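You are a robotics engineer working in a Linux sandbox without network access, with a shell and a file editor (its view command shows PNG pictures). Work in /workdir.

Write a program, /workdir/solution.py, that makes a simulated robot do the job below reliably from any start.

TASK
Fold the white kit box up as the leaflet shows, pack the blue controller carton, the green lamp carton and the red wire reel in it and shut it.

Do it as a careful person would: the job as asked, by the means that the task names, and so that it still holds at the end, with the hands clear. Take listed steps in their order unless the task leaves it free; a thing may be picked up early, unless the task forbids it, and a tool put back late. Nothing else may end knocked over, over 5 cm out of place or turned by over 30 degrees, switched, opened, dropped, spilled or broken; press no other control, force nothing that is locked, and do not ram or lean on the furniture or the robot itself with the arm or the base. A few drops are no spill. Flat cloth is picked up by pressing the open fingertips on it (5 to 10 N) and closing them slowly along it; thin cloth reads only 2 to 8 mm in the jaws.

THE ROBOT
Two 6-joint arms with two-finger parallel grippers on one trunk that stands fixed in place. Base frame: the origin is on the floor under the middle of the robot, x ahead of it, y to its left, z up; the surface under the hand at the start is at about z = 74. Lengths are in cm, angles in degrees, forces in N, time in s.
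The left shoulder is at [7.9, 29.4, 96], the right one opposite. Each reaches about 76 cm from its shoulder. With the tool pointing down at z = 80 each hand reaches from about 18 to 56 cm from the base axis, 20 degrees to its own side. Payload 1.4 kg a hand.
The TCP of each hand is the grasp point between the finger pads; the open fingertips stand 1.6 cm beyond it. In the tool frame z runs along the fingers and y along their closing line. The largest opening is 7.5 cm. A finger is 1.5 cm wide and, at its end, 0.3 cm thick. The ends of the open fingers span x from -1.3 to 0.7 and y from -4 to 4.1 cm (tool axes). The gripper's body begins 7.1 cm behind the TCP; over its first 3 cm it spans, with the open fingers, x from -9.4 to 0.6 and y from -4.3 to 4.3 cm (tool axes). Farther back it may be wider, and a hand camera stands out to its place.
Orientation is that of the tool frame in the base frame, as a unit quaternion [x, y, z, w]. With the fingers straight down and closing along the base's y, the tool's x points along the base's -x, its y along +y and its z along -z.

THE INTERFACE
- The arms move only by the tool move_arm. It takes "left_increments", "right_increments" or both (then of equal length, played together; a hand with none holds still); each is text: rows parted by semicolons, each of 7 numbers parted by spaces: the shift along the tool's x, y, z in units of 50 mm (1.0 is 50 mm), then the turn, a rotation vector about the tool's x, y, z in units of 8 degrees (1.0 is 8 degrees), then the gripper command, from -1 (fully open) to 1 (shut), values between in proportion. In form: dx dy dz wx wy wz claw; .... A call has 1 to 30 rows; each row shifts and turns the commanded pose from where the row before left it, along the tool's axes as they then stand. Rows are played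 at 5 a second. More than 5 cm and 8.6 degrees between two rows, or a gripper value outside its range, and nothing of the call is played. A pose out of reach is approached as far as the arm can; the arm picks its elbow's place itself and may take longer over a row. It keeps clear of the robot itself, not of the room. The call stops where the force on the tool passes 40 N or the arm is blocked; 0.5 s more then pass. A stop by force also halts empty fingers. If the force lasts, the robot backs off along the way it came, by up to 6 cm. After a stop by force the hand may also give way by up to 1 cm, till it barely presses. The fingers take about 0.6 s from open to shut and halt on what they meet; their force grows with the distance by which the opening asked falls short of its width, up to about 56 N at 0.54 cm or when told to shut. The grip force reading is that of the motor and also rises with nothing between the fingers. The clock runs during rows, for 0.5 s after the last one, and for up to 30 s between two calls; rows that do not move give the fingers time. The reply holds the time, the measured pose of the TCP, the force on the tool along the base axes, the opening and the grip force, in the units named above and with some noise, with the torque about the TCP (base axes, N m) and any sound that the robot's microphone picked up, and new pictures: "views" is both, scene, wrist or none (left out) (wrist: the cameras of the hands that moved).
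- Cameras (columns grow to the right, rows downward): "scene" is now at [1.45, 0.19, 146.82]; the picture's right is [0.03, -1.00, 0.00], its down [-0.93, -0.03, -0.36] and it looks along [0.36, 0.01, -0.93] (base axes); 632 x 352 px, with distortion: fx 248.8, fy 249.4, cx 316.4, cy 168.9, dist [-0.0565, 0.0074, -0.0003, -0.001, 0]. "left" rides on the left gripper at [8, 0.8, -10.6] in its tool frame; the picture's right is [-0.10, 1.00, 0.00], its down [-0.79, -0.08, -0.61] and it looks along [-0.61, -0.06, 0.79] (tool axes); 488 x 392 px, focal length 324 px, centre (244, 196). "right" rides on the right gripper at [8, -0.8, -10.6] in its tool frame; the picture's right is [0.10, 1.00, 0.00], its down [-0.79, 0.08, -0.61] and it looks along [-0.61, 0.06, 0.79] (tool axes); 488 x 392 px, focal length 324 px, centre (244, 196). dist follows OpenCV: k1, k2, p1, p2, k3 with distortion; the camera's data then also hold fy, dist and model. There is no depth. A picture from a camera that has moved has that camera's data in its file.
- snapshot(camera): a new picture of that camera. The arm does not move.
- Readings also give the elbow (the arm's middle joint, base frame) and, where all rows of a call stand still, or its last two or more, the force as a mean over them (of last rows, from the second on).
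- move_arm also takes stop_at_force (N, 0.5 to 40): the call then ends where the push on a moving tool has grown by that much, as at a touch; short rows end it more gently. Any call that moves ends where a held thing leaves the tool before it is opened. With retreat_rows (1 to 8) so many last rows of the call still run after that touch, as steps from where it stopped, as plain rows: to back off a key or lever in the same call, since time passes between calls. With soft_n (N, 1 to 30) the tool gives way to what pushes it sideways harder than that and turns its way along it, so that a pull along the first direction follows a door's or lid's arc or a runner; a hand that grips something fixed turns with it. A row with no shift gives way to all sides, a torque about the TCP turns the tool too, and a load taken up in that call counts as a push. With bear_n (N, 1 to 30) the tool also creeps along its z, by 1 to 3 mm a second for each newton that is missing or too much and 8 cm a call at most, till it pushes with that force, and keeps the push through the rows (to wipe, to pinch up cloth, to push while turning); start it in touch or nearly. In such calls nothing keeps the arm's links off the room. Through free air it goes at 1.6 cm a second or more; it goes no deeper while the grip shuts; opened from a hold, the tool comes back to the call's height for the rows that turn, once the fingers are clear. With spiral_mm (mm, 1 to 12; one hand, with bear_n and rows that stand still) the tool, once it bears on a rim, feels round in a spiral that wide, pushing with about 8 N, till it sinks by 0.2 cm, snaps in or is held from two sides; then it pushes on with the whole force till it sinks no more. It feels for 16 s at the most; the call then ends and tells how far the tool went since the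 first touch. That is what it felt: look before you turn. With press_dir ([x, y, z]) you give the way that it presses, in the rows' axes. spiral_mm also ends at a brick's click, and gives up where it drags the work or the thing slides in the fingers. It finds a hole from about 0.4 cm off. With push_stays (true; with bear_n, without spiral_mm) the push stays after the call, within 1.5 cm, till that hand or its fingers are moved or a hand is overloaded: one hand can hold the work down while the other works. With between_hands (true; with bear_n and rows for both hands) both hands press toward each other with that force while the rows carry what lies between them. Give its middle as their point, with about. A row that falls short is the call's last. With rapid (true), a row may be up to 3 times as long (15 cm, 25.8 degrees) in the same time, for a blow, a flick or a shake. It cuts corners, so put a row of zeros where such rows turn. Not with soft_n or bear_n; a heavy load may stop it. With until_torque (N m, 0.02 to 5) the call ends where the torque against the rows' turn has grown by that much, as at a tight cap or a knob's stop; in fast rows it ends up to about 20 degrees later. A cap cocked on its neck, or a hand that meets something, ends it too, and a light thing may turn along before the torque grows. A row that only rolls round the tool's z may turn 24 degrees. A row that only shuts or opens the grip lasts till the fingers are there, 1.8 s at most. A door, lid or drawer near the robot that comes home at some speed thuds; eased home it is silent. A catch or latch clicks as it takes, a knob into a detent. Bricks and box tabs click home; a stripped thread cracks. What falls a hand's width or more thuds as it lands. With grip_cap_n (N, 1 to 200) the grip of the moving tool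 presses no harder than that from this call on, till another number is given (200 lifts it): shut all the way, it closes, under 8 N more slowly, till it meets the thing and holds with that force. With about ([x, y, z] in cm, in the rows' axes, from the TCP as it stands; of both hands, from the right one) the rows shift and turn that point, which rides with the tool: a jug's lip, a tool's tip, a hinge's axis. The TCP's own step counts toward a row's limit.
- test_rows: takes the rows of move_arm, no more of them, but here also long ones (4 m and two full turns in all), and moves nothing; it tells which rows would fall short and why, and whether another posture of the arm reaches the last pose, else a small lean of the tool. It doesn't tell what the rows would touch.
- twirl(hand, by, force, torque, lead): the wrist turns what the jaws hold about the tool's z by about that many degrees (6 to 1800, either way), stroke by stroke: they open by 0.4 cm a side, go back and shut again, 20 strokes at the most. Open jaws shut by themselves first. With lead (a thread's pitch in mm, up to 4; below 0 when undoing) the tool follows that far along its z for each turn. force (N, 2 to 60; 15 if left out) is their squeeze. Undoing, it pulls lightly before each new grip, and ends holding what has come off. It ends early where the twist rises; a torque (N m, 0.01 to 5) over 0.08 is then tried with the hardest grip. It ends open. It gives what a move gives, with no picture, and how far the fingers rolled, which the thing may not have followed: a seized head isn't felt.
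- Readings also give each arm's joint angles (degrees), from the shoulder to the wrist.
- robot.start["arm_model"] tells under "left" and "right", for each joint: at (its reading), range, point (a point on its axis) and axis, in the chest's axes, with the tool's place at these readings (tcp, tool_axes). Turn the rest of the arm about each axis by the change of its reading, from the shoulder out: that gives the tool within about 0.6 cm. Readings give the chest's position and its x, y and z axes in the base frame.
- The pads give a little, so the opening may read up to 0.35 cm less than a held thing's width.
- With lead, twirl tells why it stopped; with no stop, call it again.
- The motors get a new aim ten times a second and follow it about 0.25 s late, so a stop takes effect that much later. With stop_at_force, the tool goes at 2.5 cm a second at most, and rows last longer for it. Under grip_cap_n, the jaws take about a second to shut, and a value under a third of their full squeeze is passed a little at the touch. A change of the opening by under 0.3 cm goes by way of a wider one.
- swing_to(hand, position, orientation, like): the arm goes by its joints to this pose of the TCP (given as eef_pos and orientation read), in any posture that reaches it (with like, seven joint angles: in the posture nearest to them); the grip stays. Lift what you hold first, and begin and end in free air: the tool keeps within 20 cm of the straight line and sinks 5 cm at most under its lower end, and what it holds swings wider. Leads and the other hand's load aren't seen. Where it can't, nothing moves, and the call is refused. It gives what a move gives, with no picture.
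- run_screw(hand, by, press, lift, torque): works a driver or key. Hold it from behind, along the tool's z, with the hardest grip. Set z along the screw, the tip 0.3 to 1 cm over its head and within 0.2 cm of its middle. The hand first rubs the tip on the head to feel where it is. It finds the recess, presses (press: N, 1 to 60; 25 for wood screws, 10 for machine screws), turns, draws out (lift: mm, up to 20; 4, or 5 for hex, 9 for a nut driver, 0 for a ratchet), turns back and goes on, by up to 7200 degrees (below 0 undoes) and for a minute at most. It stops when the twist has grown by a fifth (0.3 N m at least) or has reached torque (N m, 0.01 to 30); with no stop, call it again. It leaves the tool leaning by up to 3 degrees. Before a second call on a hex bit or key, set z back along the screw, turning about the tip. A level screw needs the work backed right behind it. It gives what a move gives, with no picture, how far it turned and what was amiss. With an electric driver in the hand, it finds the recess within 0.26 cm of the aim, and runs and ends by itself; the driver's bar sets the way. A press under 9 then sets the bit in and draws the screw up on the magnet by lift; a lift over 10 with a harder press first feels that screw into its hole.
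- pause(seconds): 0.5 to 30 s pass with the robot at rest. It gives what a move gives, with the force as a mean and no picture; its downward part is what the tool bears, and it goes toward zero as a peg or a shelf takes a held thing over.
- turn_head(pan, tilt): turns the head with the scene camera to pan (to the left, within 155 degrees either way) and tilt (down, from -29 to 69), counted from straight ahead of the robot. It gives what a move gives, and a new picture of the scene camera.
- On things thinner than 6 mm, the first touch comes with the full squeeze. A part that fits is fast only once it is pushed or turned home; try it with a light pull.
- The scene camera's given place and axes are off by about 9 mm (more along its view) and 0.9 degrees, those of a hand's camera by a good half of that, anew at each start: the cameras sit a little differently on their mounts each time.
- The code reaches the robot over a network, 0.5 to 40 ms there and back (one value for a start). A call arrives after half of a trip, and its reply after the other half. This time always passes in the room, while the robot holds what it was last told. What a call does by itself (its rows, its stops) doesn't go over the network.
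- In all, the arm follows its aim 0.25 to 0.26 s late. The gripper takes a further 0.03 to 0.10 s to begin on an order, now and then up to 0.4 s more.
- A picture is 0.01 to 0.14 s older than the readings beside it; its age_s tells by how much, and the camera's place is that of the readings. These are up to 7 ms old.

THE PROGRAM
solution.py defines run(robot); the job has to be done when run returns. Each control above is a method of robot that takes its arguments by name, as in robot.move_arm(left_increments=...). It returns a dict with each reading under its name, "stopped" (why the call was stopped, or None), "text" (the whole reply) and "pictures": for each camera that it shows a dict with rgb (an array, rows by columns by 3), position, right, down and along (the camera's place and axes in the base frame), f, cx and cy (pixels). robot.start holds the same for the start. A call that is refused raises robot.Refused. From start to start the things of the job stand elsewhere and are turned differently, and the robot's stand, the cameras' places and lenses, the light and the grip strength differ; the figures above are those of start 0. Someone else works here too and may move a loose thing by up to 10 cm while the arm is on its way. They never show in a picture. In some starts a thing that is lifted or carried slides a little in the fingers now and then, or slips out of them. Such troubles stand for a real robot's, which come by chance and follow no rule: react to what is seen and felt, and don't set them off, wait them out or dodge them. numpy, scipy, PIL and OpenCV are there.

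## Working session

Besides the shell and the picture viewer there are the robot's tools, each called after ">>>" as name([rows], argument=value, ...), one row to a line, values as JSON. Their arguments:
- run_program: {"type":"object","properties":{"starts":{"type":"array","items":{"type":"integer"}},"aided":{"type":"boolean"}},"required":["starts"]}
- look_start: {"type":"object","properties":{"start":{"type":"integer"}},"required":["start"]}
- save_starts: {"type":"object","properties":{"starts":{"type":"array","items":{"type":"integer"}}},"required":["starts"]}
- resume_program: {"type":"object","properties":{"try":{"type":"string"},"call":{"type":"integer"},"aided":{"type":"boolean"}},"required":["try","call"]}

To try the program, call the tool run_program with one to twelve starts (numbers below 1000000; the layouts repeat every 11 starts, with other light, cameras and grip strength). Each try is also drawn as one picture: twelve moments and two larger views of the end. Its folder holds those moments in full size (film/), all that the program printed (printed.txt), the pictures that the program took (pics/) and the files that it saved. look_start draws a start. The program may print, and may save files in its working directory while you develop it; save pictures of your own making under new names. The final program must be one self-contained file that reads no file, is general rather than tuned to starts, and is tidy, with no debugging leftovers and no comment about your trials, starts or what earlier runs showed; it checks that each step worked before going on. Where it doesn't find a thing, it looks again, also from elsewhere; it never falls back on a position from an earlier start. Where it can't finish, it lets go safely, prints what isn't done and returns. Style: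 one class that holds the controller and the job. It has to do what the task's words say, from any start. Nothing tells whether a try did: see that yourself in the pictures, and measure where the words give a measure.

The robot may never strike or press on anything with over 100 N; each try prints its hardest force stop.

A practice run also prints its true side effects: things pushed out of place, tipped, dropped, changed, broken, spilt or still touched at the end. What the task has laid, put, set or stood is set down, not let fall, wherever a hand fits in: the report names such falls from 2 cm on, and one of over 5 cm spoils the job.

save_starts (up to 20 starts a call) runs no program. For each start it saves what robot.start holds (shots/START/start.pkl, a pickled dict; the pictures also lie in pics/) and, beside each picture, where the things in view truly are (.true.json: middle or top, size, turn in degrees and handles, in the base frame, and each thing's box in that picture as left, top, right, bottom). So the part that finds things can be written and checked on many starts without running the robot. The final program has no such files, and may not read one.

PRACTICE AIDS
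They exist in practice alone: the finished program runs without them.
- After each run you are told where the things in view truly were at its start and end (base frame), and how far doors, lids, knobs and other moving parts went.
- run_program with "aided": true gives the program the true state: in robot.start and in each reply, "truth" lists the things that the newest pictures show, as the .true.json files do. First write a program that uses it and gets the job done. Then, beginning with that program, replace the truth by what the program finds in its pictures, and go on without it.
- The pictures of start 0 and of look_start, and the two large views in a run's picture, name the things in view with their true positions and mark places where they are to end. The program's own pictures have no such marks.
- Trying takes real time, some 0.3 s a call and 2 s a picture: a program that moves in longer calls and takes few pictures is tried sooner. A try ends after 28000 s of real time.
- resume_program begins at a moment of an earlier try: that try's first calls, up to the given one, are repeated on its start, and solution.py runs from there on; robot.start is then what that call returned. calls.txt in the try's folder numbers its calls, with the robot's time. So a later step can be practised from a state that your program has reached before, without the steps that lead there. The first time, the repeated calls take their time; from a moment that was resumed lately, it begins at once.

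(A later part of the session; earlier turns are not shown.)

```bash
cd /workdir; cat src/a_head.py
```

```text
"""Fold the white kit box, pack the two cartons and the reel, and shut the lid.

Lengths are in cm, angles in degrees, forces in N. A pose is the place of the point between the
fingertips together with the tool's axes. The box frame has its origin on the table under the
middle of the floor, x toward the right side and y toward the lid.
"""
from collections import namedtuple
from contextlib import suppress
from itertools import product
from types import SimpleNamespace

import cv2
import numpy as np
from scipy.ndimage import gaussian_filter, map_coordinates
from scipy.optimize import least_squares
from scipy.spatial.transform import Rotation

X, Y, Z = np.eye(3)
TABLE = 74.0
STAND = 17.2  # the grippers stay ahead of this x, clear of the robot's own stand

HANDS = ('left', 'right')
SIDE = {'left': 1, 'right': -1}
OTHER = {'left': 'right', 'right': 'left'}
JOINTS = [0, 1, 3, 4, 5, 6]  # the readings that belong to real joints
STIFFNESS = np.array([300, 210, 210, 15, 15.5, 10.5])  # N m / rad
TIP = 1.6  # from the TCP to the fingertips
OPEN = 7.5
# Likely size of an arm's errors: joint offsets, place and turn of its base and of its camera.
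ARM_ERRORS = np.repeat([2.0, 0.9, 1.0, 0.5, 0.4], [6, 3, 3, 3, 3])
HEAD_ERRORS = np.repeat([0.8, 0.6], 3)

CARD = 0.3
SLOT = (2.9, 6.55, -6.12, -5.67)  # the floor's slots: x from, x to (on both sides), y from, y to
BLUE, GREEN, REEL = 'blue controller carton', 'green lamp carton', 'red wire reel'
ITEMS = {BLUE: (7.6, 5.2), GREEN: (7.0, 3.8), REEL: (4.8, 4.8)}
ITEM_HEIGHT = 1.8
# Where the items go, from the middle of the inside; y counts toward the end that the reel goes to.
PLACES = {BLUE: (-4.1, 0), GREEN: (3.1, -2.35), REEL: (3.4, 2.45)}

FLEX = 0.08  # cm / N that the fingertips give way sideways beyond what the joints tell
CREASE_MOMENT = 18.0  # N cm
# Poses of the box (x, y, yaw) in which the hands reach the panels that are worked on.
LID_TO_RIGHT = np.array([37.0, 3.0, -180.0])
LID_TO_ROBOT = np.array([48.0, 0.0, 90.0])
PACKING = np.array([35.5, 1.5, -180.0])

# The panels that are lifted from the table: the middle of the crease, the panel's length, where
# the box is held meanwhile, the angle to bend it to and the least angle that it has to keep.
Fold = namedtuple('Fold', 'hinge length hold peak enough')
FOLDS = {'left side': Fold((-8.65, 0), 5.15, (1.5, 0), 162, 84),
         'right side': Fold((8.65, 0), 5.15, (-1.5, 0), 162, 84),
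         'front wall': Fold((0, -6.65), 5.1, None, None, None),
         'inner wall': Fold((2.8, -12.45), 4.85, None, None, None),
         'flap': Fold((0, 24), 4.2, (0, 15.5), 103, 50),
         'left wing': Fold((-8.25, 19.2), 4.25, (1, 18), 166, 84),
         'right wing': Fold((8.25, 19.2), 4.25, (-1, 18), 166, 84)}


class Trouble(Exception):
    """A step cannot be carried out."""


def vec(*values):
    return np.array(values, float)


def norm(v):
    return np.linalg.norm(v)


def unit(v):
    return np.asarray(v, float) / norm(v)


def sin(angle):
    return np.sin(np.radians(angle))


def cos(angle):
    return np.cos(np.radians(angle))


def wrap(angle):
    return (angle + 180) % 360 - 180


def heading(v):
    return np.degrees(np.arctan2(v[1], v[0]))


def level(angle):
    """The horizontal direction with this heading."""
    return vec(cos(angle), sin(angle), 0)


def raised(out, angle):
    """The horizontal direction `out`, lifted by an angle."""
    return cos(angle) * out + sin(angle) * Z


def turn(axis, angle):
    x, y, z = unit(axis)
    skew = np.array([[0, -z, y], [z, 0, -x], [-y, x, 0]])
    return np.eye(3) + sin(angle) * skew + (1 - cos(angle)) * skew @ skew


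def to_rotvec(R):
    return np.degrees(Rotation.from_matrix(R).as_rotvec())


def from_rotvec(w):
    return turn(w, norm(w)) if np.any(w) else np.eye(3)


def tool(camera, toward=X, lean=0):
    """Axes of a tool that points down, its camera on one side, its wrist leaning one way."""
    x = level(heading(camera))
    return turn(np.cross(Z, toward), lean) @ np.stack([x, np.cross(x, Z), -Z], 1)


def forward(arm, q):
    """Pose of an arm at these joint angles, with a point and the axis of each joint."""
    R, t, points, axes = np.eye(3), np.zeros(3), [], []
    for point, axis, angle in zip(arm.point, arm.axis, q - arm.at):
        points.append(R @ point + t)
        axes.append(R @ axis)
        step = turn(axis, angle)
        t = t + R @ (point - step @ point)
        R = R @ step
    return R @ arm.tip + t, R @ arm.axes, np.array(points), np.array(axes)


def jacobian(tip, points, axes):
    return np.vstack([np.cross(axes, tip - points).T, axes.T])


def inverse(arm, p, R, q):
    """Joint angles near q that give this pose, or None."""
    weight = np.repeat([1.0, 20.0], 3)
    last = np.inf
    for _ in range(40):
        tip, axes, *joints = forward(arm, q)
        miss = np.r_[p - tip, np.radians(to_rotvec(R @ axes.T))] * weight
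        if norm(miss) < 0.01 or abs(last - norm(miss)) < 0.01 * norm(miss):
            break
        last = norm(miss)
        J = jacobian(tip, *joints) * weight[:, None]
        step = np.degrees(np.linalg.solve(J.T @ J + 0.3 * np.eye(6), J.T @ miss))
        q = np.clip(q + step * min(1, 20 / abs(step).max()), arm.low, arm.high)
    return q if norm(miss) < 0.1 else None


def with_errors(arm, errors):
    """The arm as it really is, given its errors in the order of ARM_ERRORS."""
    R, base = from_rotvec(errors[9:12]), arm.point[0]
    shift = base + errors[6:9] - R @ base
    return SimpleNamespace(
        at=arm.at - errors[:6], low=arm.low, high=arm.high, point=arm.point @ R.T + shift,
        axis=arm.axis @ R.T, tip=R @ arm.tip + shift, axes=R @ arm.axes,
        eye=arm.eye + errors[12:15], eye_axes=from_rotvec(errors[15:18]) @ arm.eye_axes)


def camera_of(picture):
    axes = np.array([picture['right'], picture['down'], picture['along']]).T
    lens = np.array([[picture['f'], 0, picture['cx'] - 0.5],
                     [0, picture.get('fy', picture['f']), picture['cy'] - 0.5], [0, 0, 1]])
    return SimpleNamespace(
        rgb=np.asarray(picture['rgb'], np.float32), p=vec(*picture['position']), lens=lens,
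        R=Rotation.from_matrix(axes).as_matrix(), dist=vec(*picture.get('dist', [0] * 5)))


def placed(view, p, R):
    return SimpleNamespace(**{**vars(view), 'p': p, 'R': R})


def nudged(view, change):
    return placed(view, view.p + change[:3], from_rotvec(change[3:]) @ view.R)


def project(view, points):
    local = (points - view.p) @ view.R
    x, y = np.moveaxis(local[..., :2] / np.maximum(local[..., 2:], 0.5), -1, 0)
    k1, k2, p1, p2, k3 = view.dist
    r2 = np.minimum(x * x + y * y, 3)
    k = 1 + r2 * (k1 + r2 * (k2 + r2 * k3))
    bent = np.stack([x * k + 2 * p1 * x * y + p2 * (r2 + 2 * x * x),
                     y * k + 2 * p2 * x * y + p1 * (r2 + 2 * y * y)], -1)
    return bent * np.diag(view.lens)[:2] + view.lens[:2, 2]


def rays(view, pixels):
    """Directions through these pixels, one unit long along the camera's axis."""
    flat = cv2.undistortPoints(np.asarray(pixels, float).reshape(-1, 1, 2), view.lens, view.dist)
    return np.c_[flat[:, 0], np.ones(len(flat))] @ view.R.T


def on_plane(view, pixels, z):
    d = rays(view, pixels)
    return view.p + d * (z - view.p[2]) / np.minimum(d[:, 2:], -0.01)


def grid(x0, x1, y0, y1, z, step):
    x, y = np.meshgrid(np.arange(x0, x1, step), np.arange(y0, y1, step), indexing='ij')
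    return np.stack([x, y, np.full_like(x, z)], -1)


def resample(view, image, points, border=0):
    pixels = project(view, points).astype(np.float32)
    return cv2.remap(image, pixels, None, cv2.INTER_LINEAR, borderValue=border)


def rest_after(peak):
    """The angle that a crease springs back to."""
    return max(0.0, 0.667 * (peak - 17.7))


def blank_panels():
    """Each panel of the flat blank: parent, a point of its crease, its way out, its outline."""
    def whole(*half):
        return list(half) + [(-x, y) for x, y in half[::-1]]

    def ear(way, end):
        return [(x, way * y) for x, y in
                ((8.95, 6.3), (13.6, 6.3), (13.6, 10.15), (12.6, end), (8.95, end))]

    panels = {
        'floor': (None, None, None, whole((8.65, -6.65), (8.65, 6.65))),
        'front wall': ('floor', -6.65 * Y, -Y, whole((8.78, -6.65), (8.78, -11.75))),
        'wall top': ('front wall', -11.75 * Y, -Y, whole((8.35, -11.75), (8.35, -12.45))),
        'inner wall': ('wall top', -12.45 * Y, -Y, whole((8.35, -12.45), (8.1, -17.3))),
        'back wall': ('floor', 6.65 * Y, Y, whole((8.65, 6.65), (8.65, 11.75))),
        'lid': ('back wall', 11.75 * Y, Y, whole((8.25, 11.75), (8.25, 24))),
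        'flap': ('lid', 24 * Y, Y, whole((7.68, 24), (6.52, 28.2)))}
    right_half = {
        'side': ('floor', 8.65 * X, X, [(8.65, -6.3), (13.8, -6.3), (13.8, 6.3), (8.65, 6.3)]),
        'front ear': ('side', -6.3 * Y, -Y, ear(-1, 12.25)),
        'back ear': ('side', 6.3 * Y, Y, ear(1, 12.1)),
        'wing': ('lid', 8.25 * X, X, [(8.25, 12.3), (9.1, 12.5), (9.9, 13.07), (10.9, 14.2),
                                      (11.95, 15.95), (12.5, 17.05), (12.5, 21.6), (8.25, 23.25)]),
        'tab': ('inner wall', -17.3 * Y, -Y,
                [(3.05, -17.3), (6.47, -17.3), (6.4, -17.6), (3.12, -17.6)])}
    for side, flip in (('right ', vec(1, 1, 1)), ('left ', vec(-1, 1, 1))):
        for name, (parent, crease, out, outline) in right_half.items():
            parent = side + parent if parent == 'side' else parent
            panels[side + name] = (parent, crease * flip, out * flip, outline * flip[:2])
    return panels


def blank_edges(panels):
    """The bounding planes of each panel, and points along all edges of both its faces."""
    x0, x1, y0, y1 = SLOT
    slots = [vec((s * x0, y0), (s * x1, y0), (s * x1, y1), (s * x0, y1)) for s in (1, -1)]
    planes, samples = [], []
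    for index, (parent, _, _, outline) in enumerate(panels.values()):
        corners = np.array(outline)
        normals = np.array([unit((y, -x, 0)) for x, y in np.roll(corners, -1, 0) - corners])
        normals *= np.sign(((corners - corners.mean(0)) * normals[:, :2]).sum(1))[:, None]
        planes.append((np.vstack([normals, Z, -Z]),
                       np.r_[(corners * normals[:, :2]).sum(1), CARD / 2, CARD / 2]))
        for loop in [corners] + ([] if parent else slots):
            for a, b in zip(loop, np.roll(loop, -1, 0)):
                count = max(1, int(norm(b - a) / 0.35))
                samples += [(index, *(a + (b - a) * (k + 0.5) / count), z, *unit(b - a), 0)
                            for k in range(count) for z in (CARD / 2, -CARD / 2)]
    samples = np.array(samples)
    return planes, samples[:, 0].astype(int), samples[:, 1:4], samples[:, 4:]


PANELS = blank_panels()
NAMES = list(PANELS)
CREASES = [name for name in NAMES if name != 'floor' and not name.endswith('tab')]
PLANES, EDGE_PANEL, EDGE_POINT, EDGE_WAY = blank_edges(PANELS)


def panel_frames(box, bend):
    """Rotations and shifts that take the flat panels to a box at (x, y, yaw) with these bends."""
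    frames = {'floor': (turn(Z, box[2]), vec(box[0], box[1], TABLE + CARD / 2))}
    for name in NAMES[1:]:
        parent, crease, out, _ = PANELS[name]
        R, t = frames[parent]
        step = turn((out[1], -out[0], 0), bend.get(name, 0))
        frames[name] = R @ step, t + R @ (crease - step @ crease)
    return tuple(np.array(part) for part in zip(*frames.values()))


def edge_points(frames, which, ahead=0.0):
    panel, flat = EDGE_PANEL[which], EDGE_POINT[which] + ahead * EDGE_WAY[which]
    return np.einsum('nij,nj->ni', frames[0][panel], flat) + frames[1][panel]


def cast(frames, origin, directions):
    """How far each ray goes till it meets the box, and whether it meets a face turned up there."""
    depth, lit = np.full(len(directions), 1e4), np.zeros(len(directions), bool)
    for index, (R, t, (normals, offsets)) in enumerate(zip(*frames, PLANES)):
        start, way = (origin - t) @ R, directions @ R
        slope = way @ normals.T + 1e-12
        reach = (offsets - normals @ start) / slope
        entries = np.where(slope < 0, reach, -1e4)
        entry, plane = entries.max(1), entries.argmax(1)
        hit = (entry < np.where(slope > 0, reach, 1e4).min(1)) & (entry < depth) & (entry > 0)
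        face = (plane >= len(offsets) - 2) & (normals[plane] @ R[2] > 0.6)
        if index == 0:
            x, y, _ = (start + entry[:, None] * way).T
            face &= ~((SLOT[0] < abs(x)) & (abs(x) < SLOT[1]) & (SLOT[2] < y) & (y < SLOT[3]))
        depth[hit], lit[hit] = entry[hit], face[hit]
    return depth, lit


def visible_edges(frames, view, which):
    """Those of the edge points that the view should show, with their pixels and outward normals.

    An edge is of kind 0 where a bright face ends, of kind 1 where a steep one stands out on the table.
    """
    points = edge_points(frames, which)
    pixels, depth = project(view, points), (points - view.p) @ view.R[:, 2]
    keep = (depth > 3) & (pixels > 4).all(1) & (pixels < vec(*view.mask.shape[::-1]) - 5).all(1)
    keep[keep] = view.mask[pixels[keep, 1].astype(int), pixels[keep, 0].astype(int)] == 0
    which, pixels, depth, high = which[keep], pixels[keep], depth[keep], points[keep, 2] > TABLE + 1
    if not len(which):
        return which, pixels, pixels, which
    way = project(view, edge_points(frames, which, 0.05)) - pixels
    normals = way[:, ::-1] * [1, -1] / (np.linalg.norm(way, axis=1, keepdims=True) + 1e-9)
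    probes = pixels + vec(0.2, 1.3, -0.2, -1.3)[:, None, None] * normals
    far, lit = (part.reshape(4, -1) for part in cast(frames, view.p, rays(view, probes)))
    kind = (high & ~lit.any(0)).astype(int)
    inside = np.where(kind, far < 1e3, lit)
    keep = (inside[0] == inside[1]) & (inside[2] == inside[3]) & (inside[0] != inside[2])
    keep &= abs(np.minimum(far[0], far[2]) - depth) < 0.4
    normals[inside[0]] *= -1
    return which[keep], pixels[keep], normals[keep], kind[keep]


def find_edges(view, pixels, normals, kind, reach):
    """How far along each normal the edge really lies, in pixels, and how clear it is (0 to 1)."""
    steps = np.arange(-np.ceil(reach) - 2, np.ceil(reach) + 2.1, 0.5)
    line = pixels[:, None] + steps[:, None] * normals[:, None]
    aside = 1.5 * normals[:, None, ::-1] * [1, -1]
    layer = np.broadcast_to(kind, (len(steps), len(kind)))
    profile = np.mean([map_coordinates(view.card, (layer, *(line + k * aside).T[::-1]), order=1,
                                       mode='nearest').T for k in (-1, 0, 1)], 0)
    inside, outside, drop = profile[:, :-8], profile[:, 8:], profile[:, 2:-6] - profile[:, 6:-2]
    steps, line, rows = steps[4:-4], line[:, 4:-4], np.arange(len(pixels))
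    contrast = np.clip((inside - outside) / (abs(inside) + abs(outside) + 8), 0, 1)
    score = contrast ** 2 * np.sqrt(np.maximum(drop, 0)) * np.exp(-0.5 * (steps / reach) ** 2)
    score *= map_coordinates(view.mask, line.T[::-1], order=0, cval=1).T == 0
    best = np.clip(score.argmax(1), 1, len(steps) - 2)
    for _ in range(3):
        climb = np.argmax([drop[rows, best + k] + 1e-6 * (k == 0) for k in (-1, 0, 1)], 0) - 1
        best = np.clip(best + climb, 1, len(steps) - 2)
    a, b, c = (drop[rows, best + k] for k in (-1, 0, 1))
    shift = steps[best] + 0.25 * np.clip((c - a) / np.maximum(2 * b - a - c, 1e-3), -1, 1)
    return shift, np.where(score.max(1) > 0.3, contrast[rows, best], 0)
```

```bash
cd /workdir; cat src/e_fold.py; cat src/y_job.py; cat dev/harness.py; cat dev/lg.py
```

```text
    def carry_path(self, goal):
        """The hand and the poses that take the box, held by an upright side, farthest toward goal."""
        change = vec(*(goal - self.box)[:2], wrap(goal[2] - self.box[2]))
        sides = [side for side in HANDS if self.bend[side + ' side'] > 70]
        best = 0, None, None
        for lean, hand, side, way in product((0, 15, -15, 25, -25), HANDS, sides, (1, -1)):
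            path = []
            for part in np.linspace(0, 1, 11):
                x, y, yaw = self.box + part * change
                axes, spot = turn(Z, yaw), vec(-8.65 * SIDE[side], 1.5 * way - 0.05 * lean, 2.7)
                path.append((vec(x, y, TABLE) + axes @ spot, tool(way * axes[:, 1], axes[:, 1], lean)))
            count = self.reachable(hand, path, 3)
            if count > best[0]:
                count = min(count, self.reachable(hand, [(p + 6 * Z, R) for p, R in path], 3))
                best = max(best, (count, hand, path[:count]), key=lambda option: option[0])
            if best[0] == len(path):
                break
        if best[0] < 2:
            raise Trouble('the box is out of reach')
        return best[1], best[2], self.box + change * (best[0] - 1) / 10

    def carry(self, goal):
        """Take the box by a side and draw it over the table toward a pose."""
        hand, path, _ = self.carry_path(goal)
        self.approach(hand, path[0][0] + 5.5 * Z, path[0][1], 4)
        again, path, end = self.carry_path(goal)
        if again != hand:
            return self.retire(hand)
        self.travel({hand: (path[0][0] + 3.6 * Z, path[0][1], 4)}, height=6)
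        self.go(hand, path[0], stop_at_force=12)
        self.grip(hand, 0, 20)
        self.go(hand, *path, step=1.5, angle=5, wait=2)
        self.box = end
        self.grip(hand, 3)
        self.go(hand, (path[-1][0] + 4 * Z, path[-1][1]), step=1.5)
        self.retire(hand)
        self.look(moved=1.5)

    def station(self, goal, slack=2.0):
        """Have the box at this pose, with the items out of its way."""
        self.look()
        for _ in range(12):
            if norm((goal - self.box)[:2]) < slack and abs(wrap(goal[2] - self.box[2])) < 3 * slack:
                return
            self.clear_table()
            upright = max(self.bend['left side'], self.bend['right side']) > 70
            (self.carry if upright else self.line_up)(goal)
        raise Trouble('the box cannot be brought into place')

    # ---------------------------------------------------------------- folding

    def approach(self, hand, p, R, opening, height=9):
        """Hover at a pose over the box and make sure from there that it still is where it was."""
        self.travel({hand: (p, R, opening)}, height, grip_cap_n=200)
        self.check_place(hand)

    def check_place(self, hand):
        before = self.box
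        self.look(hand)
        if norm((self.box - before)[:2]) > 1.5 or abs(wrap(self.box[2] - before[2])) > 6:
            raise Trouble('the box has moved')

    def hold(self, hand, spot, force, lean, sideways=0.0):
        """Hold the box down at a spot of its frame with the shut fingers."""
        R = tool(-X, SIDE[hand] * Y, lean)
        self.approach(hand, self.at(*spot[:2], max(7, spot[2] + 4)) - 2 * R[:, 2], R, 0)
        p = self.at(*spot)
        p += self.settle(hand, p + 1.2 * Z, R) * [1, 1, 0]
        asked = self.press(hand, p, R, force)
        if np.any(sideways):
            self.go(hand, self.pushing(hand, p, R, sideways - asked * Z), step=0.4)

    def lift_off(self, hand):
        """Take a hand that has been holding the box down off it and aside."""
        p, R = self.pose(hand)
        self.go(hand, (p + Z, R), step=0.5)
        self.go(hand, (p + 4 * Z - 3 * R[:, 2], R), step=2)
        self.retire(hand)

    def crease(self, name):
        """Where a panel lying on the table is hinged, its way out, and the way along for the camera."""
        out = self.way(PANELS[name][2])
        along = np.cross(Z, out)
        return self.at(*FOLDS[name].hinge, CARD / 2), out, along if along[0] < 0 else -along

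    def steer(self, goals, slack, axes=X + Y + Z, limit=35):
        """Bring each hand to its goal (p, R, force), making up for the arm's give along these axes."""
        goals = {hand: (p + FLEX * force * axes, R, force) for hand, (p, R, force) in goals.items()}
        for _ in range(4):
            paths = {hand: [self.pushing(hand, p + self.lead[hand], R, force)]
                     for hand, (p, R, force) in goals.items()}
            if not self.move(paths, step=0.7, angle=4):
                raise Trouble(f'a push was stopped: {self.read["stopped"] or "out of reach"}')
            misses = {hand: (p - self.pose(hand)[0]) * axes for hand, (p, _, _) in goals.items()}
            for hand, miss in misses.items():
                self.lead[hand] = self.lead[hand] + 0.8 * miss * min(1, 2 / norm(miss))
                if norm(self.lead[hand]) > 6 or (norm(miss) > slack and norm(self.force(hand)) > limit):
                    raise Trouble(f'the {hand} hand is held back')
            if max(map(norm, misses.values())) < slack:
                return

    def follow(self, hand, *steps):
        """Push along a path of (p, R, force)."""
        for step in steps:
            self.steer({hand: step}, 0.7, X + Y)

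    def pinch(self, hand, name):
        """Break a crease: one fingertip presses beside it while the other lifts the panel's edge."""
        length = FOLDS[name].length
        wide = length + 1.5

        def astride(inner, width, lean):
            return inner + width / 2 * raised(out, -lean), tool(along, out, lean)

        hinge, out, along = self.crease(name)
        self.approach(hand, *astride(hinge - 0.7 * out + 7 * Z, wide, 0), wide)
        hinge, out, along = self.crease(name)
        lean = 3.0
        hinge = hinge + CARD / 2 * Z
        hinge += self.settle(hand, *astride(hinge - 0.7 * out + 1.3 * Z, wide, lean)) * [1, 1, 0]
        inner = hinge - 0.7 * out
        push = -self.press(hand, *astride(inner, wide, lean), 24, inner) * Z
        for _ in range(3):
            torque = 100 * np.cross(Z, out) @ self.read[hand + '_torque']
            balance = torque / (self.force(hand)[2] * wide / 2)  # 1: all on the inner tip, -1: the outer
            if 0.2 < balance < 0.85:
                break
            lean += np.clip(2 * (balance - 0.5), -2, 1.2)
            self.go(hand, self.pushing(hand, *astride(inner, wide, lean), push, inner))
        self.go(hand, self.pushing(hand, *astride(inner, length + 0.6, lean), push, inner))
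        holding = self.play({hand: [(self.q[hand], 0)]}, wait=3, grip_cap_n=17)
        while holding and lean > -33 and self.width(hand) > length - 1.5:
            self.bend[name] = max(self.bend[name], rest_after(9 - lean))
            lean -= 4.4
            width = self.width(hand)
            inner = hinge - max(0, width + 0.15 - length) * out
            holding = self.move({hand: [self.pushing(hand, *astride(inner, width, lean), push, inner)]}, angle=1.5)
        self.call('pause', seconds=2)
        self.go(hand, (*astride(hinge - 0.4 * out + 0.9 * Z, wide, lean), wide), step=0.7, wait=2)
        self.go(hand, (hinge + length / 2 * out + 7 * Z, tool(along)))
        self.look(hand, moved=1)

    def slip_under(self, hand, name, depth):
        """Slide the shut fingers along the table under a panel's raised edge."""
        hinge, out, along = self.crease(name)
        R, start = tool(along, out, 42), hinge + (FOLDS[name].length + 1.5) * out + 0.3 * Z
        self.travel({hand: (start + 1.5 * Z, R, 0)}, height=8)
        fix = self.settle(hand, start, R)
        self.go(hand, (start + fix[2] * Z - (1.5 + depth) * out, R), step=0.7)

    def overbend(self, hand, name, peak):
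        """Push a panel round its crease to the peak angle and let it spring back."""
        hinge, out, along = self.crease(name)
        length, rest = FOLDS[name].length, self.bend[name]

        def arc(angle):
            radius = np.interp(angle, [30, 80], [length - 1.1, 1.3 + 0.4 * length])
            normal = raised(out, angle + 90)
            R = tool(along, out, np.interp(angle, [0, 40, 70, 130], [42, 38, 25, 10]))
            p = hinge + radius * raised(out, angle) - 0.3 * normal * (angle > 45)
            return p, R, CREASE_MOMENT / radius * normal * (angle > rest)

        self.working = {name: (0, 112), **{ear: (-51, 4) for ear in CREASES if PANELS[ear][0] == name}}
        self.slip_under(hand, name, 0.9)
        first = max(65, rest + 15)
        self.go(hand, *[self.pushing(hand, *arc(angle)) for angle in np.arange(20, first, 10)], step=0.7)
        self.follow(hand, *[arc(angle) for angle in np.linspace(first, peak, int((peak - first) / 20) + 2)])
        self.call('pause', seconds=3)
        self.bend[name] = rest_after(peak - 10)
        back = min(70, self.bend[name] - 5)
        R = arc(back)[1]
        self.go(hand, *[arc(angle)[:2] for angle in np.linspace(peak, back, 6)],
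                (hinge + 4 * out + 4 * Z, R), step=0.9, angle=5)
        self.go(hand, (hinge + 4 * out + 9 * Z, tool(along, out, 15)))

    def fold_up(self, hand, name):
        """Fold a panel up from the table so that it stays at its angle."""
        fold, holder = FOLDS[name], OTHER[hand]
        peak = fold.peak
        for _ in range(7):
            if self.bend[name] >= fold.enough:
                return self.retire(hand)
            if self.bend[name] < 10:
                self.pinch(hand, name)
                continue
            self.retire(hand)
            self.hold(holder, (*fold.hold, CARD), 26, 26)
            self.overbend(hand, name, peak)
            self.lift_off(holder)
            self.look(hand, moved=1)
            if self.bend[name] > 40:
                peak = min(175, peak + max(0, fold.enough + 3 - self.bend[name]) / 0.667)
        raise Trouble(f'the {name} does not stay up')

    def fold_side(self, hand):
        self.station(self.facing_away(), 4)
        self.fold_up(hand, hand + ' side')

    def turn_ear(self, hand, name, peak):
        """Take an ear from above and swing it inward round its upright crease."""
        _, crease, out, outline = PANELS[name]

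        def held(angle, way):
            axes, origin = (part[NAMES.index(name)] for part in panel_frames(self.box, {**self.bend, name: angle}))
            spot = np.sign(outline[0][0]) * 11.4 * X + crease + (3.3 if way < 0 else 4.6) * out
            return origin + axes @ spot, tool(way * axes @ out)

        angles = np.linspace(self.bend[name], peak, 18)
        count, way = max((self.reachable(hand, [held(angle, way) for angle in angles]), -way) for way in (1, -1))
        way = -way
        if count < 6:
            raise Trouble(f'the {name} is out of reach')
        p, R = held(angles[0], way)
        self.travel({hand: (p + 4.5 * Z, R, 3.5)}, height=8)
        self.go(hand, (p + self.settle(hand, p + 3 * Z, R), R), stop_at_force=12)
        self.grip(hand, 0, 45)
        self.go(hand, *[held(angle, way) for angle in angles[:count]])
        self.call('pause', seconds=1.5)
        self.bend[name] = rest_after(angles[count - 1] - 3)
        self.go(hand, *[held(angle, way) for angle in np.linspace(angles[count - 1], self.bend[name], 6)])
        self.grip(hand, 2.2)
        p, R = self.aim(hand)
        self.go(hand, (p + 3 * Z, R), (p + 7 * Z, R), step=1.5)
        self.look(hand)

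    def fold_ears(self, end):
        """Fold in the two ears at one end while the other hand holds the other end down."""
        self.working = {f'{side} {end} ear': (-51, 115) for side in HANDS}
        self.station(LID_TO_RIGHT, 3)
        hand, spot = ('left', (0, 11, CARD)) if end == 'front' else ('right', (0, -11, CARD))
        self.hold(OTHER[hand], spot, 22, 30)
        for name in self.working:
            peak = 160
            for _ in range(4):
                if self.bend[name] < 84:
                    self.turn_ear(hand, name, peak)
                    peak += 4 * (self.bend[name] > 70)
            if self.bend[name] < 81:
                raise Trouble(f'the {name} does not stay in')
        self.retire(hand)
        self.lift_off(OTHER[hand])

    # ---------------------------------------------------------------- the job

    def prepare(self):
        self.persist(self.survey)
        self.persist(self.calibrate)
        self.persist(self.clear_table)
        self.persist(self.station, self.facing_away())
        self.persist(self.calibrate)

    def steps(self):
        return [('make room', self.prepare),
                ('fold the left side', lambda: self.persist(self.fold_side, 'left')),
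                ('fold the right side', lambda: self.persist(self.fold_side, 'right')),
                ('fold the front ears', lambda: self.persist(self.fold_ears, 'front')),
                ('fold the back ears', lambda: self.persist(self.fold_ears, 'back')),
                ('fold the double front wall', lambda: self.persist(self.fold_front)),
                ('fold the flap', lambda: self.persist(self.fold_flap)),
                ('fold the right wing', lambda: self.persist(self.fold_wing, 'right')),
                ('fold the left wing', lambda: self.persist(self.fold_wing, 'left')),
                *[(f'pack the {name}', lambda name=name: self.persist(self.pack, name)) for name in ITEMS],
                ('shut the lid', lambda: self.persist(self.shut_lid))]

    def work(self):
        steps = self.steps()
        for done, (_, step) in enumerate(steps):
            self.working = {}
            try:
                step()
            except Trouble as trouble:
                print(f'Stopped: {trouble}. Not done: ' + '; '.join(text for text, _ in steps[done:]) + '.')
                return
        print('The kit box is folded, packed and shut.')
"""dev wrapper: logs against truth, checkpoints and resume"""
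import sys,glob,pickle,time,traceback,os
sys.path.insert(0,'/workdir/dev')
from box import *
np.set_printoptions(precision=2,suppress=True,linewidth=200)
SH={'left side':'LS','right side':'RS','left front ear':'LF','left back ear':'LB','right front ear':'RF','right back ear':'RB','front wall':'FW','wall top':'WT','inner wall':'IW','back wall':'BW','lid':'LID','left wing':'LW','right wing':'RW','flap':'FL'}
class Dev(KitBoxPacker):
    last={}; until=None; watch=(); verbose=False
    def __init__(s,robot):
        s.f=open('log.txt','a'); s.t0=time.time()
        if 'arm_model' in robot.start and robot.start['clock']<0.01:
            s.n=0; s.T={}; s.stage=0; super().__init__(robot); s.note(robot.start)
        else:
            key=(round(robot.start['clock'],1),tuple(robot.start['left_eef_pos']),tuple(robot.start['right_eef_pos'])); best=None
            for f in sorted(glob.glob('/workdir/runs/*/ck*.key')):
                k=pickle.load(open(f,'rb')); d=abs(k[0]-key[0])+norm(np.subtract(k[1],key[1]))+norm(np.subtract(k[2],key[2]))
                if best is None or d<=best[0]: best=d,f
            assert best[0]<0.6,best
            s.__dict__.update(pickle.load(open(best[1][:-4]+'.pkl','rb'))); s.robot=robot; s.P('resumed',best); s.__dict__.setdefault('lead',{h:np.zeros(3) for h in HANDS}); s.__dict__.setdefault('loose',set(ITEMS)); s.__dict__.setdefault('working',{}); s.__dict__.setdefault('carrying',None); s.__dict__.setdefault('reel_end',None); s.bend={k:v*(abs(v)>3.9) for k,v in s.bend.items()}
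    def P(s,*a): print(s.n,*a,file=s.f,flush=True)
    def note(s,r):
        for t in r.get('truth') or []:
            s.T[t['name'].replace('white kit box ','').replace('lid wing','wing').replace('lid flap','flap').replace('white kit box','box')]=t
    def call(s,control,**kw):
        r=super().call(control,**kw); s.last=kw; s.n+=1; s.note(r)
        if control!='snapshot':
            for l in r['text'].split('\n'):
                if not l.startswith(('clock','left_','right_','chest','head pan','left joints','right joints','stops so far')): s.P('  !',l[:170])
        if s.verbose and control!='snapshot' and kw.get('seconds')!=0.5: s.rep(sys._getframe(1).f_code.co_name)
        return r
    def rep(s,tag=''):
        st=[f.name for f in traceback.extract_stack() if f.filename.endswith('box.py') and f.name not in('call','play','move','go','persist')]
        b=s.T.get('box'); t=' '
        for h in HANDS if s.box is not None else ():
            p,R=s.pose(h); Rb=turn(Z,s.box[2])
            if p[2]<TABLE+14 and (h+'_increments' in s.last or 'seconds' in s.last or not s.verbose): t+='%s%s F%s w%.1f '%(h[0],((p-s.at(0,0,0))@Rb).round(1),(s.force(h)@Rb).round(0).astype(int),s.width(h))
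        s.P('/'.join(st[-2:])+t+' '.join('%s=%.0f'%(SH[k],s.T[k]['now']) for k in s.watch if k in s.T and abs(s.T[k]['now'])>1.5),*(['B%.1f,%.1f,%d t%d'%(*b['centre'][:2],b['yaw'],b['tilt'])] if b else []))
    def view(s,name):
        v=super().view(name)
        pickle.dump(dict(name=v.name,p=v.p,R=v.R,lens=v.lens,dist=v.dist,mask=v.mask,rgb=v.rgb.astype(np.uint8),colours=s.colours[name],box=s.box,bend=dict(s.bend),T=dict(s.T)),open('v%04d.pkl'%s.n,'wb')); return v
    def compare(s):
        b=s.T.get('box')
        t='box %s'%s.box.round(1)+(' err %s'%vec(*(s.box[:2]-b['centre'][:2]),wrap(s.box[2]-b['yaw'])).round(1) if b else '')
        return t+' '+' '.join('%s=%.0f%s'%(SH[k],v,'(%.0f)'%s.T[k]['now'] if k in s.T and abs(v-s.T[k]['now'])>2.5 else '') for k,v in s.bend.items() if abs(v)>3 or abs(s.T.get(k,{'now':0})['now'])>3)
    def look(s,*a,**kw):
        f=super().look(*a,**kw); s.P('look',''.join(c[0] for c in a),'%.2f'%f.share,s.compare()); return f
    def survey(s):
        super().survey(); s.P('survey',s.compare(),'edge',s.table_edge,'leaflet',s.leaflet)
    def calibrate(s):
        t=time.time(); super().calibrate(); s.P('calibrated',s.compare(),len(s.sightings[-1][1]),'tips',[len(v) for v in s.tips.values()],'%.0fs'%(time.time()-t),*[(s.nominal[h].at-s.arm[h].at).round(1) for h in HANDS])
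    def find_item(s,view,name,height=0.):
        p=super().find_item(view,name,height); t=s.T.get(name)
        s.P('item',name[:4],view.name[0],None if p is None else p.round(1),'' if p is None or not t else 'err %s'%vec(*(p[:2]-t['centre'][:2]),0 if name==REEL else wrap(2*(p[2]-t['yaw']))/2).round(1)); return p
    def persist(s,action,*a,**kw):
        def logged(*a):
            try: return action(*a)
            except Trouble as e:
                s.P('TROUBLE',e,[f.name for f in traceback.extract_tb(e.__traceback__)][1:]); s.rep()
                if getattr(s,'strict',False): raise RuntimeError(e)
                raise
        return super().persist(logged,*a,**kw)
    def mark(s,tag):
        s.call('pause',seconds=0.5); s.P('MARK',tag,'clock',s.read['clock'],'real %.0f'%(time.time()-s.t0))
        pickle.dump((round(s.read['clock'],1),tuple(s.read['left_eef_pos']),tuple(s.read['right_eef_pos'])),open('ck%04d.key'%s.n,'wb'))
        d={k:v for k,v in s.__dict__.items() if k not in('robot','f','t0','until','watch','verbose','strict')}; d['read']={k:v for k,v in s.read.items() if k not in('pictures','truth')}
        pickle.dump(d,open('ck%04d.pkl'%s.n,'wb'))
    def work(s):
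        steps=s.steps()
        try:
            while s.stage<min(len(steps),s.until or 99):
                s.working={}; steps[s.stage][1](); s.stage+=1; s.mark('%d %s'%(s.stage,steps[s.stage-1][0]))
        except Exception as e:
            s.P('FAILED',repr(e)[:100],[(f.name,f.lineno) for f in traceback.extract_tb(e.__traceback__)][-4:]); print('FAILED',str(e)[:80])
"""lg.py RUN_startS from to [keys] : log lines with only the named creases"""
import sys,re
run,a,b=sys.argv[1],int(sys.argv[2]),int(sys.argv[3]); keys=sys.argv[4].split(',') if len(sys.argv)>4 else []
for l in open('/workdir/runs/%s/log.txt'%run):
    n=l.split(' ',1)[0]
    if n.isdigit() and a<=int(n)<=b:
        l=re.sub(r' ?\b(LS|RS|LF|LB|RF|RB|FW|WT|IW|BW|LID|LW|RW|FL)=-?\d+(\(-?\d+\))?',lambda m:m.group(0) if m.group(1) in keys else '',l.rstrip())
        l=re.sub(r'\[ +','[',re.sub(r' +',' ',l)).replace(' t0','').replace('. ]',']').replace('. ',' ')
        print(l[:170])
```

```bash
cd /workdir; python3 dev/lg.py 067_start0 462 600 FW,WT,IW,LF,RF,LS,RS | awk 'NR<=75' | cut -c1-170; ls runs | tail -5
```

```text
462 look 0.75 box [37.1 2.7 -179.8] err [-0.6 -0.2 0.2] RS=89 RF=88 LS=90(75) LF=85
463 approach/travel l[2.8 -15.2 7.3] F[0 0 2] w6.4 LS=75 RS=89 LF=87 RF=89 B37.7,2.9,-180
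466 look l 0.76 box [37.1 2.7 -179.8] err [-0.6 -0.2 0.2] RS=89 RF=88 LS=89(75) LF=85
467 pinch/settle l[2.8 -15.1 1.6] F[1 0 1] w6.4 LS=75 RS=89 LF=87 RF=89 B37.7,2.9,-180
468 pinch/settle l[2.9 -15 1.4] F[1 0 1] w6.4 LS=75 RS=89 LF=87 RF=89 B37.7,2.9,-180
469 pinch/press l[2.8 -15 0.2] F[0 0 1] w6.4 LS=75 RS=89 LF=87 RF=89 B37.7,2.9,-180
470 pinch/press l[2.9 -15.1 -0.2] F[0 -2 20] w6.4 LS=75 RS=89 LF=87 RF=89 B37.7,2.9,-180
471 pinch/press l[3 -15.1 -0.3] F[-2 -1 23] w6.4 LS=75 RS=89 LF=87 RF=89 B37.7,2.9,-180
472 fold_front/pinch l[2.9 -15 -0.2] F[-3 -5 26] w6.4 LS=75 RS=89 LF=87 RF=89 B37.7,2.9,-180
473 fold_front/pinch l[2.9 -14.8 -0.3] F[-1 -2 23] w5.8 LS=75 RS=89 LF=87 RF=89 B37.7,2.8,-180
474 fold_front/pinch l[2.9 -14.7 -0] F[-1 -3 23] w5.8 LS=75 RS=89 LF=87 RF=89 WT=4 IW=3 B37.7,2.8,-180
475 fold_front/pinch l[3 -14.7 0.2] F[-1 -3 23] w5.8 LS=75 RS=89 LF=87 RF=89 WT=6 IW=6 B37.7,2.8,-180
476 fold_front/pinch l[2.9 -14.7 0.5] F[-2 -3 24] w5.7 LS=75 RS=89 LF=87 RF=89 WT=8 IW=8 B37.6,2.8,-180
477 fold_front/pinch l[3 -14.7 0.7] F[-1 -2 19] w5.5 LS=75 RS=89 LF=87 RF=89 WT=8 IW=13 B37.6,2.8,-180
478 fold_front/pinch l[3 -14.6 0.8] F[0 -3 20] w5.4 LS=75 RS=89 LF=87 RF=89 WT=9 IW=16 B37.6,2.8,-180
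479 fold_front/pinch l[3 -14.6 1] F[0 -1 21] w5.4 LS=75 RS=89 LF=88 RF=89 WT=9 IW=21 B37.6,2.8,-180
480 fold_front/pinch l[3 -14.7 1.3] F[1 0 21] w4.7 LS=77 RS=89 LF=90 RF=89 WT=8 IW=26 B37.7,2.8,-179
481 ! stopped in row 3 (left hand): the held thing left the tool; the commanded pose is now the measured one
481 fold_front/pinch l[3.1 -14.6 1.2] F[-2 2 0] w3.1 LS=82 RS=89 LF=89 RF=89 WT=-2 IW=5 B38.2,2.9,-179
482 fold_front/pinch l[2.9 -14.6 1.2] F[0 -1 1] w0.0 LS=82 RS=89 LF=87 RF=89 IW=6 B38.2,2.9,-179
483 fold_front/pinch l[2.7 -14.6 2.6] F[-2 1 -2] w6.4 LS=85 RS=88 LF=87 RF=89 IW=6 B38.4,2.2,-178
484 fold_front/pinch l[2.7 -15.1 7] F[-3 2 -1] w6.4 LS=85 RS=88 LF=87 RF=89 IW=6 B38.4,2.2,-178
487 look l 0.81 box [37.8 2.1 -178.4] err [-0.6 -0.1 -0.4] IW=12(6) RS=88 RF=89 LS=91(85) LF=85
488 retire/travel LS=85 RS=88 LF=87 RF=89 IW=6 B38.4,2.2,-178
489 approach/travel r[0.2 1.6 8.9] F[4 1 0] w0.0 LS=85 RS=88 LF=87 RF=89 IW=6 B38.4,2.2,-178
492 look r 0.74 box [37.8 2.1 -178.2] err [-0.6 -0.1 -0.2] IW=9(6) RS=88 RF=89 LS=92(85) LF=86
493 hold/settle r[0.1 0.6 1.7] F[0 1 2] w0.0 LS=85 RS=88 LF=87 RF=89 IW=6 B38.4,2.2,-178
494 hold/settle r[0.1 0.5 1.5] F[3 2 1] w0.0 LS=85 RS=88 LF=87 RF=89 IW=6 B38.4,2.2,-178
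495 hold/press r[0 0.4 0.5] F[2 1 0] w0.0 LS=85 RS=88 LF=87 RF=89 IW=6 B38.4,2.2,-178
496 hold/press r[0.2 0.7 -0.1] F[3 2 27] w0.0 LS=86 RS=88 LF=87 RF=89 IW=6 B38.4,2.2,-178
497 hold/press r[0.2 0.6 -0.1] F[1 4 22] w0.0 LS=85 RS=88 LF=87 RF=89 IW=6 B38.4,2.2,-178
498 slip_under/travel l[2.8 -18.8 1.8] F[-1 0 1] w0.0 LS=85 RS=88 LF=87 RF=89 IW=6 B38.4,2.2,-178
499 slip_under/settle l[2.8 -18.8 0.3] F[2 0 2] w0.0 LS=85 RS=88 LF=87 RF=89 IW=6 B38.4,2.2,-178
500 raise_wall/slip_under l[3.1 -17.4 0] F[-3 -19 12] w0.0 LS=85 RS=88 LF=87 RF=89 IW=6 B38.4,2.2,-178
501 fold_front/raise_wall l[0 -6.3 9] F[3 -2 0] w0.0 LS=85 RS=88 LF=88 RF=89 FW=78 WT=8 IW=29 B38.6,2.1,-179
502 fold_front/raise_wall l[-0 -5.2 8.9] F[2 -2 1] w0.0 LS=85 RS=88 LF=89 RF=89 FW=86 WT=7 IW=28 B38.6,2.1,-179
503 fold_front/raise_wall l[-0.2 -15.7 8] F[0 1 -1] w0.0 LS=85 RS=88 LF=87 RF=89 FW=42 IW=18 B38.6,2.1,-179
504 fold_front/raise_wall l[-0.5 -15 13.9] F[-1 1 -2] w0.0 LS=85 RS=88 LF=87 RF=89 FW=42 IW=18 B38.6,2.1,-179
507 look l 0.69 box [38 2 181.] err [-0.6 -0.1 -0] FW=42 IW=22(18) RS=88 RF=88 LS=90(85) LF=86
508 form_top/travel l[0 -15.5 9.4] F[0 -1 1] w3.0 LS=85 RS=88 LF=87 RF=89 FW=42 IW=18 B38.6,2.2,-179
509 form_top/settle l[-0.1 -14.9 8.7] F[1 -1 1] w3.0 LS=84 RS=88 LF=87 RF=89 FW=42 IW=18 B38.6,2.2,-179
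510 fold_front/form_top l[-0 -9.7 3.2] F[0 0 2] w3.0 LS=84 RS=88 LF=87 RF=89 FW=42 IW=18 B38.6,2.2,-179
511 form_top/grip l[0 -9.6 3.1] F[1 0 2] w0.3 LS=84 RS=88 LF=87 RF=89 FW=47 IW=4 B38.6,2.2,-179
512 form_top/insist l[0 -9.9 2.7] F[3 -1 10] w0.3 LS=84 RS=88 LF=87 RF=89 FW=42 WT=3 IW=4 B38.6,2.2,-179
513 form_top/insist l[0.1 -10.2 2.4] F[-1 -4 15] w0.3 LS=84 RS=88 LF=87 RF=89 FW=38 WT=7 IW=5 B38.6,2.2,-179
514 form_top/insist l[0.2 -10.4 1.9] F[-1 -8 17] w0.4 LS=84 RS=88 LF=87 RF=89 FW=32 WT=12 IW=8 B38.6,2.2,-179
515 form_top/insist l[0.2 -10.8 1.4] F[-2 -7 18] w0.7 LS=84 RS=88 LF=87 RF=89 FW=24 WT=32 IW=11 B38.6,2.2,-179
516 form_top/insist l[0.1 -11.1 0.9] F[1 -5 13] w0.9 LS=84 RS=88 LF=87 RF=89 FW=16 WT=56 IW=11 B38.6,2.2,-179
517 form_top/insist l[0.1 -11.3 0.8] F[1 -4 10] w0.9 LS=84 RS=88 LF=87 RF=89 FW=12 WT=76 IW=10 B38.6,2.2,-179
518 form_top/insist l[0.2 -11.7 0.5] F[4 -4 3] w0.3 LS=84 RS=88 LF=87 RF=89 FW=5 WT=81 IW=18 B38.6,2.2,-179
519 fold_front/form_top l[0.1 -11.7 0.6] F[3 -4 4] w0.3 r[0.2 0.6 0] F[-1 4 22] w0.0 LS=84 RS=88 LF=87 RF=89 FW=5 WT=81 IW=18 B38.6,2.2,-179
520 fold_front/form_top l[0.1 -11.1 2.6] F[-3 0 -1] w0.3 LS=84 RS=88 LF=87 RF=89 FW=27 WT=57 IW=9 B38.6,2.2,-179
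521 form_top/grip l[0.1 -10.6 2.6] F[1 1 -1] w3.0 LS=84 RS=88 LF=87 RF=89 FW=27 WT=44 IW=12 B38.6,2.2,-179
522 fold_front/form_top l[-0.3 -8.4 11] F[3 -3 1] w3.0 LS=84 RS=88 LF=87 RF=89 FW=28 WT=44 IW=16 B38.6,2.2,-179
523 fold_front/form_top l[0.1 -16 13.9] F[-3 1 0] w3.0 LS=84 RS=88 LF=87 RF=89 FW=28 WT=44 IW=16 B38.6,2.2,-179
526 look l 0.78 box [38 2 180.7] err [-0.6 -0.2 -0.3] FW=22(28) WT=54(44) IW=18 RS=88 RF=89 LS=89(84) LF=86
527 roll_over/travel l[0.1 -18.8 13.1] F[2 1 0] w7.5 LS=84 RS=88 LF=87 RF=89 FW=28 WT=44 IW=16 B38.6,2.2,-179
528 roll_over/settle l[-0.1 -12.7 8.9] F[0 -1 2] w7.5 LS=84 RS=88 LF=87 RF=89 FW=28 WT=44 IW=16 B38.6,2.2,-179
529 fold_front/roll_over l[0.1 -3.9 6.9] F[1 -5 -1] w7.5 LS=84 RS=88 LF=93 RF=90 FW=90 WT=44 IW=16 B38.6,2.2,-179
530 fold_front/roll_over l[0.1 -4.8 6.2] F[1 -4 3] w5.0 LS=84 RS=88 LF=94 RF=98 FW=91 WT=44 IW=16 B38.6,2.2,-179
531 roll_over/insist l[0 -4.8 5.5] F[1 -3 3] w5.0 LS=84 RS=88 LF=94 RF=98 FW=91 WT=48 IW=17 B38.6,2.2,-179
532 roll_over/insist l[-0.1 -4.6 5.2] F[0 -6 1] w4.8 LS=84 RS=88 LF=96 RF=99 FW=91 WT=56 IW=21 B38.6,2.2,-179
533 roll_over/insist l[-0.2 -4.5 5] F[-1 -5 2] w4.7 LS=84 RS=88 LF=97 RF=95 FW=91 WT=60 IW=24 B38.6,2.2,-179
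534 roll_over/insist l[-0.1 -4.5 4.7] F[2 -5 4] w4.5 LS=84 RS=88 LF=97 RF=94 FW=91 WT=62 IW=28 B38.6,2.2,-179
535 roll_over/insist l[-0.1 -4.5 4.4] F[2 -6 8] w4.3 LS=85 RS=88 LF=97 RF=102 FW=91 WT=60 IW=37 B38.6,2.2,-179
536 roll_over/insist l[-0.1 -4.7 3.9] F[1 -4 8] w4.1 LS=85 RS=88 LF=96 RF=99 FW=91 WT=60 IW=50 B38.6,2.2,-179
537 roll_over/insist l[-0.1 -4.8 3.4] F[1 -3 6] w3.7 LS=86 RS=88 LF=94 RF=96 FW=91 WT=60 IW=62 B38.6,2.2,-179
538 ! stopped in row 2 (left hand): the held thing left the tool; the commanded pose is now the measured one
538 roll_over/insist l[-0.1 -5.2 3.2] F[-4 0 3] w3.3 LS=86 RS=88 LF=92 RF=90 FW=90 WT=61 IW=70 B38.6,2.2,-179
539 roll_over/insist l[0 -5.1 2.8] F[2 -3 4] w3.3 r[0.3 0.6 -0.1] F[2 4 28] w0.0 LS=86 RS=88 LF=92 RF=90 FW=89 WT=64 IW=72 B38.6,2.2,-179
540 roll_over/insist l[0 -5.4 2.5] F[1 -4 6] w2.8 LS=87 RS=88 LF=92 RF=90 FW=90 WT=65 IW=80 B38.6,2.2,-179
541 ! stopped in row 1 (left hand): the held thing left the tool; the commanded pose is now the measured one
541 roll_over/insist l[0.1 -5.7 2.4] F[1 0 3] w2.5 LS=87 RS=88 LF=89 RF=89 FW=88 WT=68 IW=86 B38.6,2.2,-179
542 roll_over/insist l[0.1 -5.8 1.9] F[-1 -3 1] w2.3 r[0.3 0.6 -0.2] F[5 7 28] w0.0 LS=88 RS=88 LF=90 RF=90 FW=89 WT=71 IW=88 B38.6,2.2,-179
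543 ! stopped in row 1 (left hand): the held thing left the tool; the commanded pose is now the measured one
065_start8
065_start9
066_start0
066_start8
067_start0
```

```bash
cd /workdir; python3 dev/lg.py 059_start2 470 512 FW,WT,IW,LF,RF,LS,RS | grep -E "roll_over|latch|!" | cut -c1-170
```

```text
477 roll_over/travel l[0.1 -18.7 13] F[3 1 0] w7.5 FW=27 WT=47 IW=15 B36.3,2.0,-180
478 roll_over/settle l[0.4 -12.6 8.8] F[1 -1 2] w7.5 FW=27 WT=47 IW=15 B36.3,2.0,-180
479 roll_over/settle l[-0.2 -12.6 8.9] F[3 0 1] w7.5 FW=27 WT=47 IW=15 B36.3,2.0,-180
480 fold_front/roll_over l[0 -3.8 6.7] F[1 -6 -3] w7.5 FW=90 WT=46 IW=15 B36.3,2.0,-180
481 fold_front/roll_over l[-0.1 -4.8 6.1] F[0 -4 2] w5.0 FW=91 WT=46 IW=15 B36.3,2.0,-180
482 fold_front/roll_over l[-0.1 -4.8 5.3] F[0 -4 3] w5.0 FW=91 WT=51 IW=16 B36.3,2.0,-180
483 fold_front/roll_over l[-0.1 -4.6 5] F[0 -5 0] w4.8 FW=90 WT=59 IW=19 B36.3,2.0,-180
484 fold_front/roll_over l[-0.1 -4.6 4.9] F[3 -4 0] w4.5 FW=91 WT=63 IW=22 B36.3,2.0,-180
485 fold_front/roll_over l[-0.3 -4.5 4.5] F[2 -5 3] w4.5 FW=91 WT=68 IW=25 B36.3,2.0,-180
486 fold_front/roll_over l[-0.2 -4.6 4.1] F[2 -5 6] w4.3 FW=91 WT=71 IW=30 B36.3,2.0,-180
487 fold_front/roll_over l[-0.2 -4.7 3.6] F[2 -5 8] w4.1 FW=91 WT=75 IW=38 B36.3,2.0,-180
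488 fold_front/roll_over l[-0.2 -4.9 3.3] F[1 -4 9] w3.6 FW=91 WT=75 IW=49 B36.3,2.0,-180
489 fold_front/roll_over l[-0.2 -5.3 2.7] F[2 -1 6] w3.2 FW=88 WT=78 IW=61 B36.3,2.0,-180
490 fold_front/roll_over l[-0.1 -5.5 2.5] F[2 -3 6] w2.8 FW=90 WT=81 IW=65 B36.3,2.0,-180
491 fold_front/roll_over l[-0.1 -5.6 2] F[2 -2 4] w2.6 FW=88 WT=84 IW=70 B36.3,2.0,-180
492 fold_front/roll_over l[-0 -5.9 2] F[-3 0 13] w1.7 FW=90 WT=81 IW=84 B36.3,2.0,-180
493 fold_front/roll_over l[-0.1 -6.1 1.9] F[-3 -1 17] w1.5 FW=90 WT=74 IW=95 B36.3,2.0,-180
494 roll_over/grip l[-0.1 -6.4 1.9] F[-4 1 16] w0.9 FW=90 WT=70 IW=110 B36.3,2.0,-180
495 roll_over/grip l[-0 -6.4 1.9] F[1 -1 15] w0.8 FW=90 WT=70 IW=110 B36.3,2.0,-180
499 latch/grip l[-0.1 -6.4 1.9] F[1 -2 14] w0.9 FW=90 WT=70 IW=110 B36.3,2.0,-180
500 fold_front/latch l[-0 -6.4 1.9] F[-1 -5 11] w0.9 FW=90 WT=72 IW=108 B36.3,2.0,-180
501 fold_front/latch l[-0 -5.7 1.9] F[-2 -2 12] w1.0 FW=90 WT=75 IW=105 B36.2,1.2,179
502 ! heard: click, click
502 fold_front/latch l[-0 -5.6 1.9] F[-4 -1 11] w1.2 FW=90 WT=80 IW=101 B36.2,0.9,178
503 fold_front/latch l[-0.1 -6 1.8] F[-3 3 13] w0.9 FW=90 WT=80 IW=101 B36.2,1.3,-179 t1
504 latch/grip l[-0.1 -6.3 1.4] F[0 1 1] w2.6 FW=90 WT=79 IW=100 B36.2,1.3,-179
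505 fold_front/latch l[-0.3 -6.2 5] F[0 -1 -2] w2.6 FW=90 WT=79 IW=100 B36.2,1.3,-179
506 fold_front/latch l[-0.9 -5.8 12] F[0 1 -2] w2.6 FW=90 WT=79 IW=100 B36.2,1.3,-179
```

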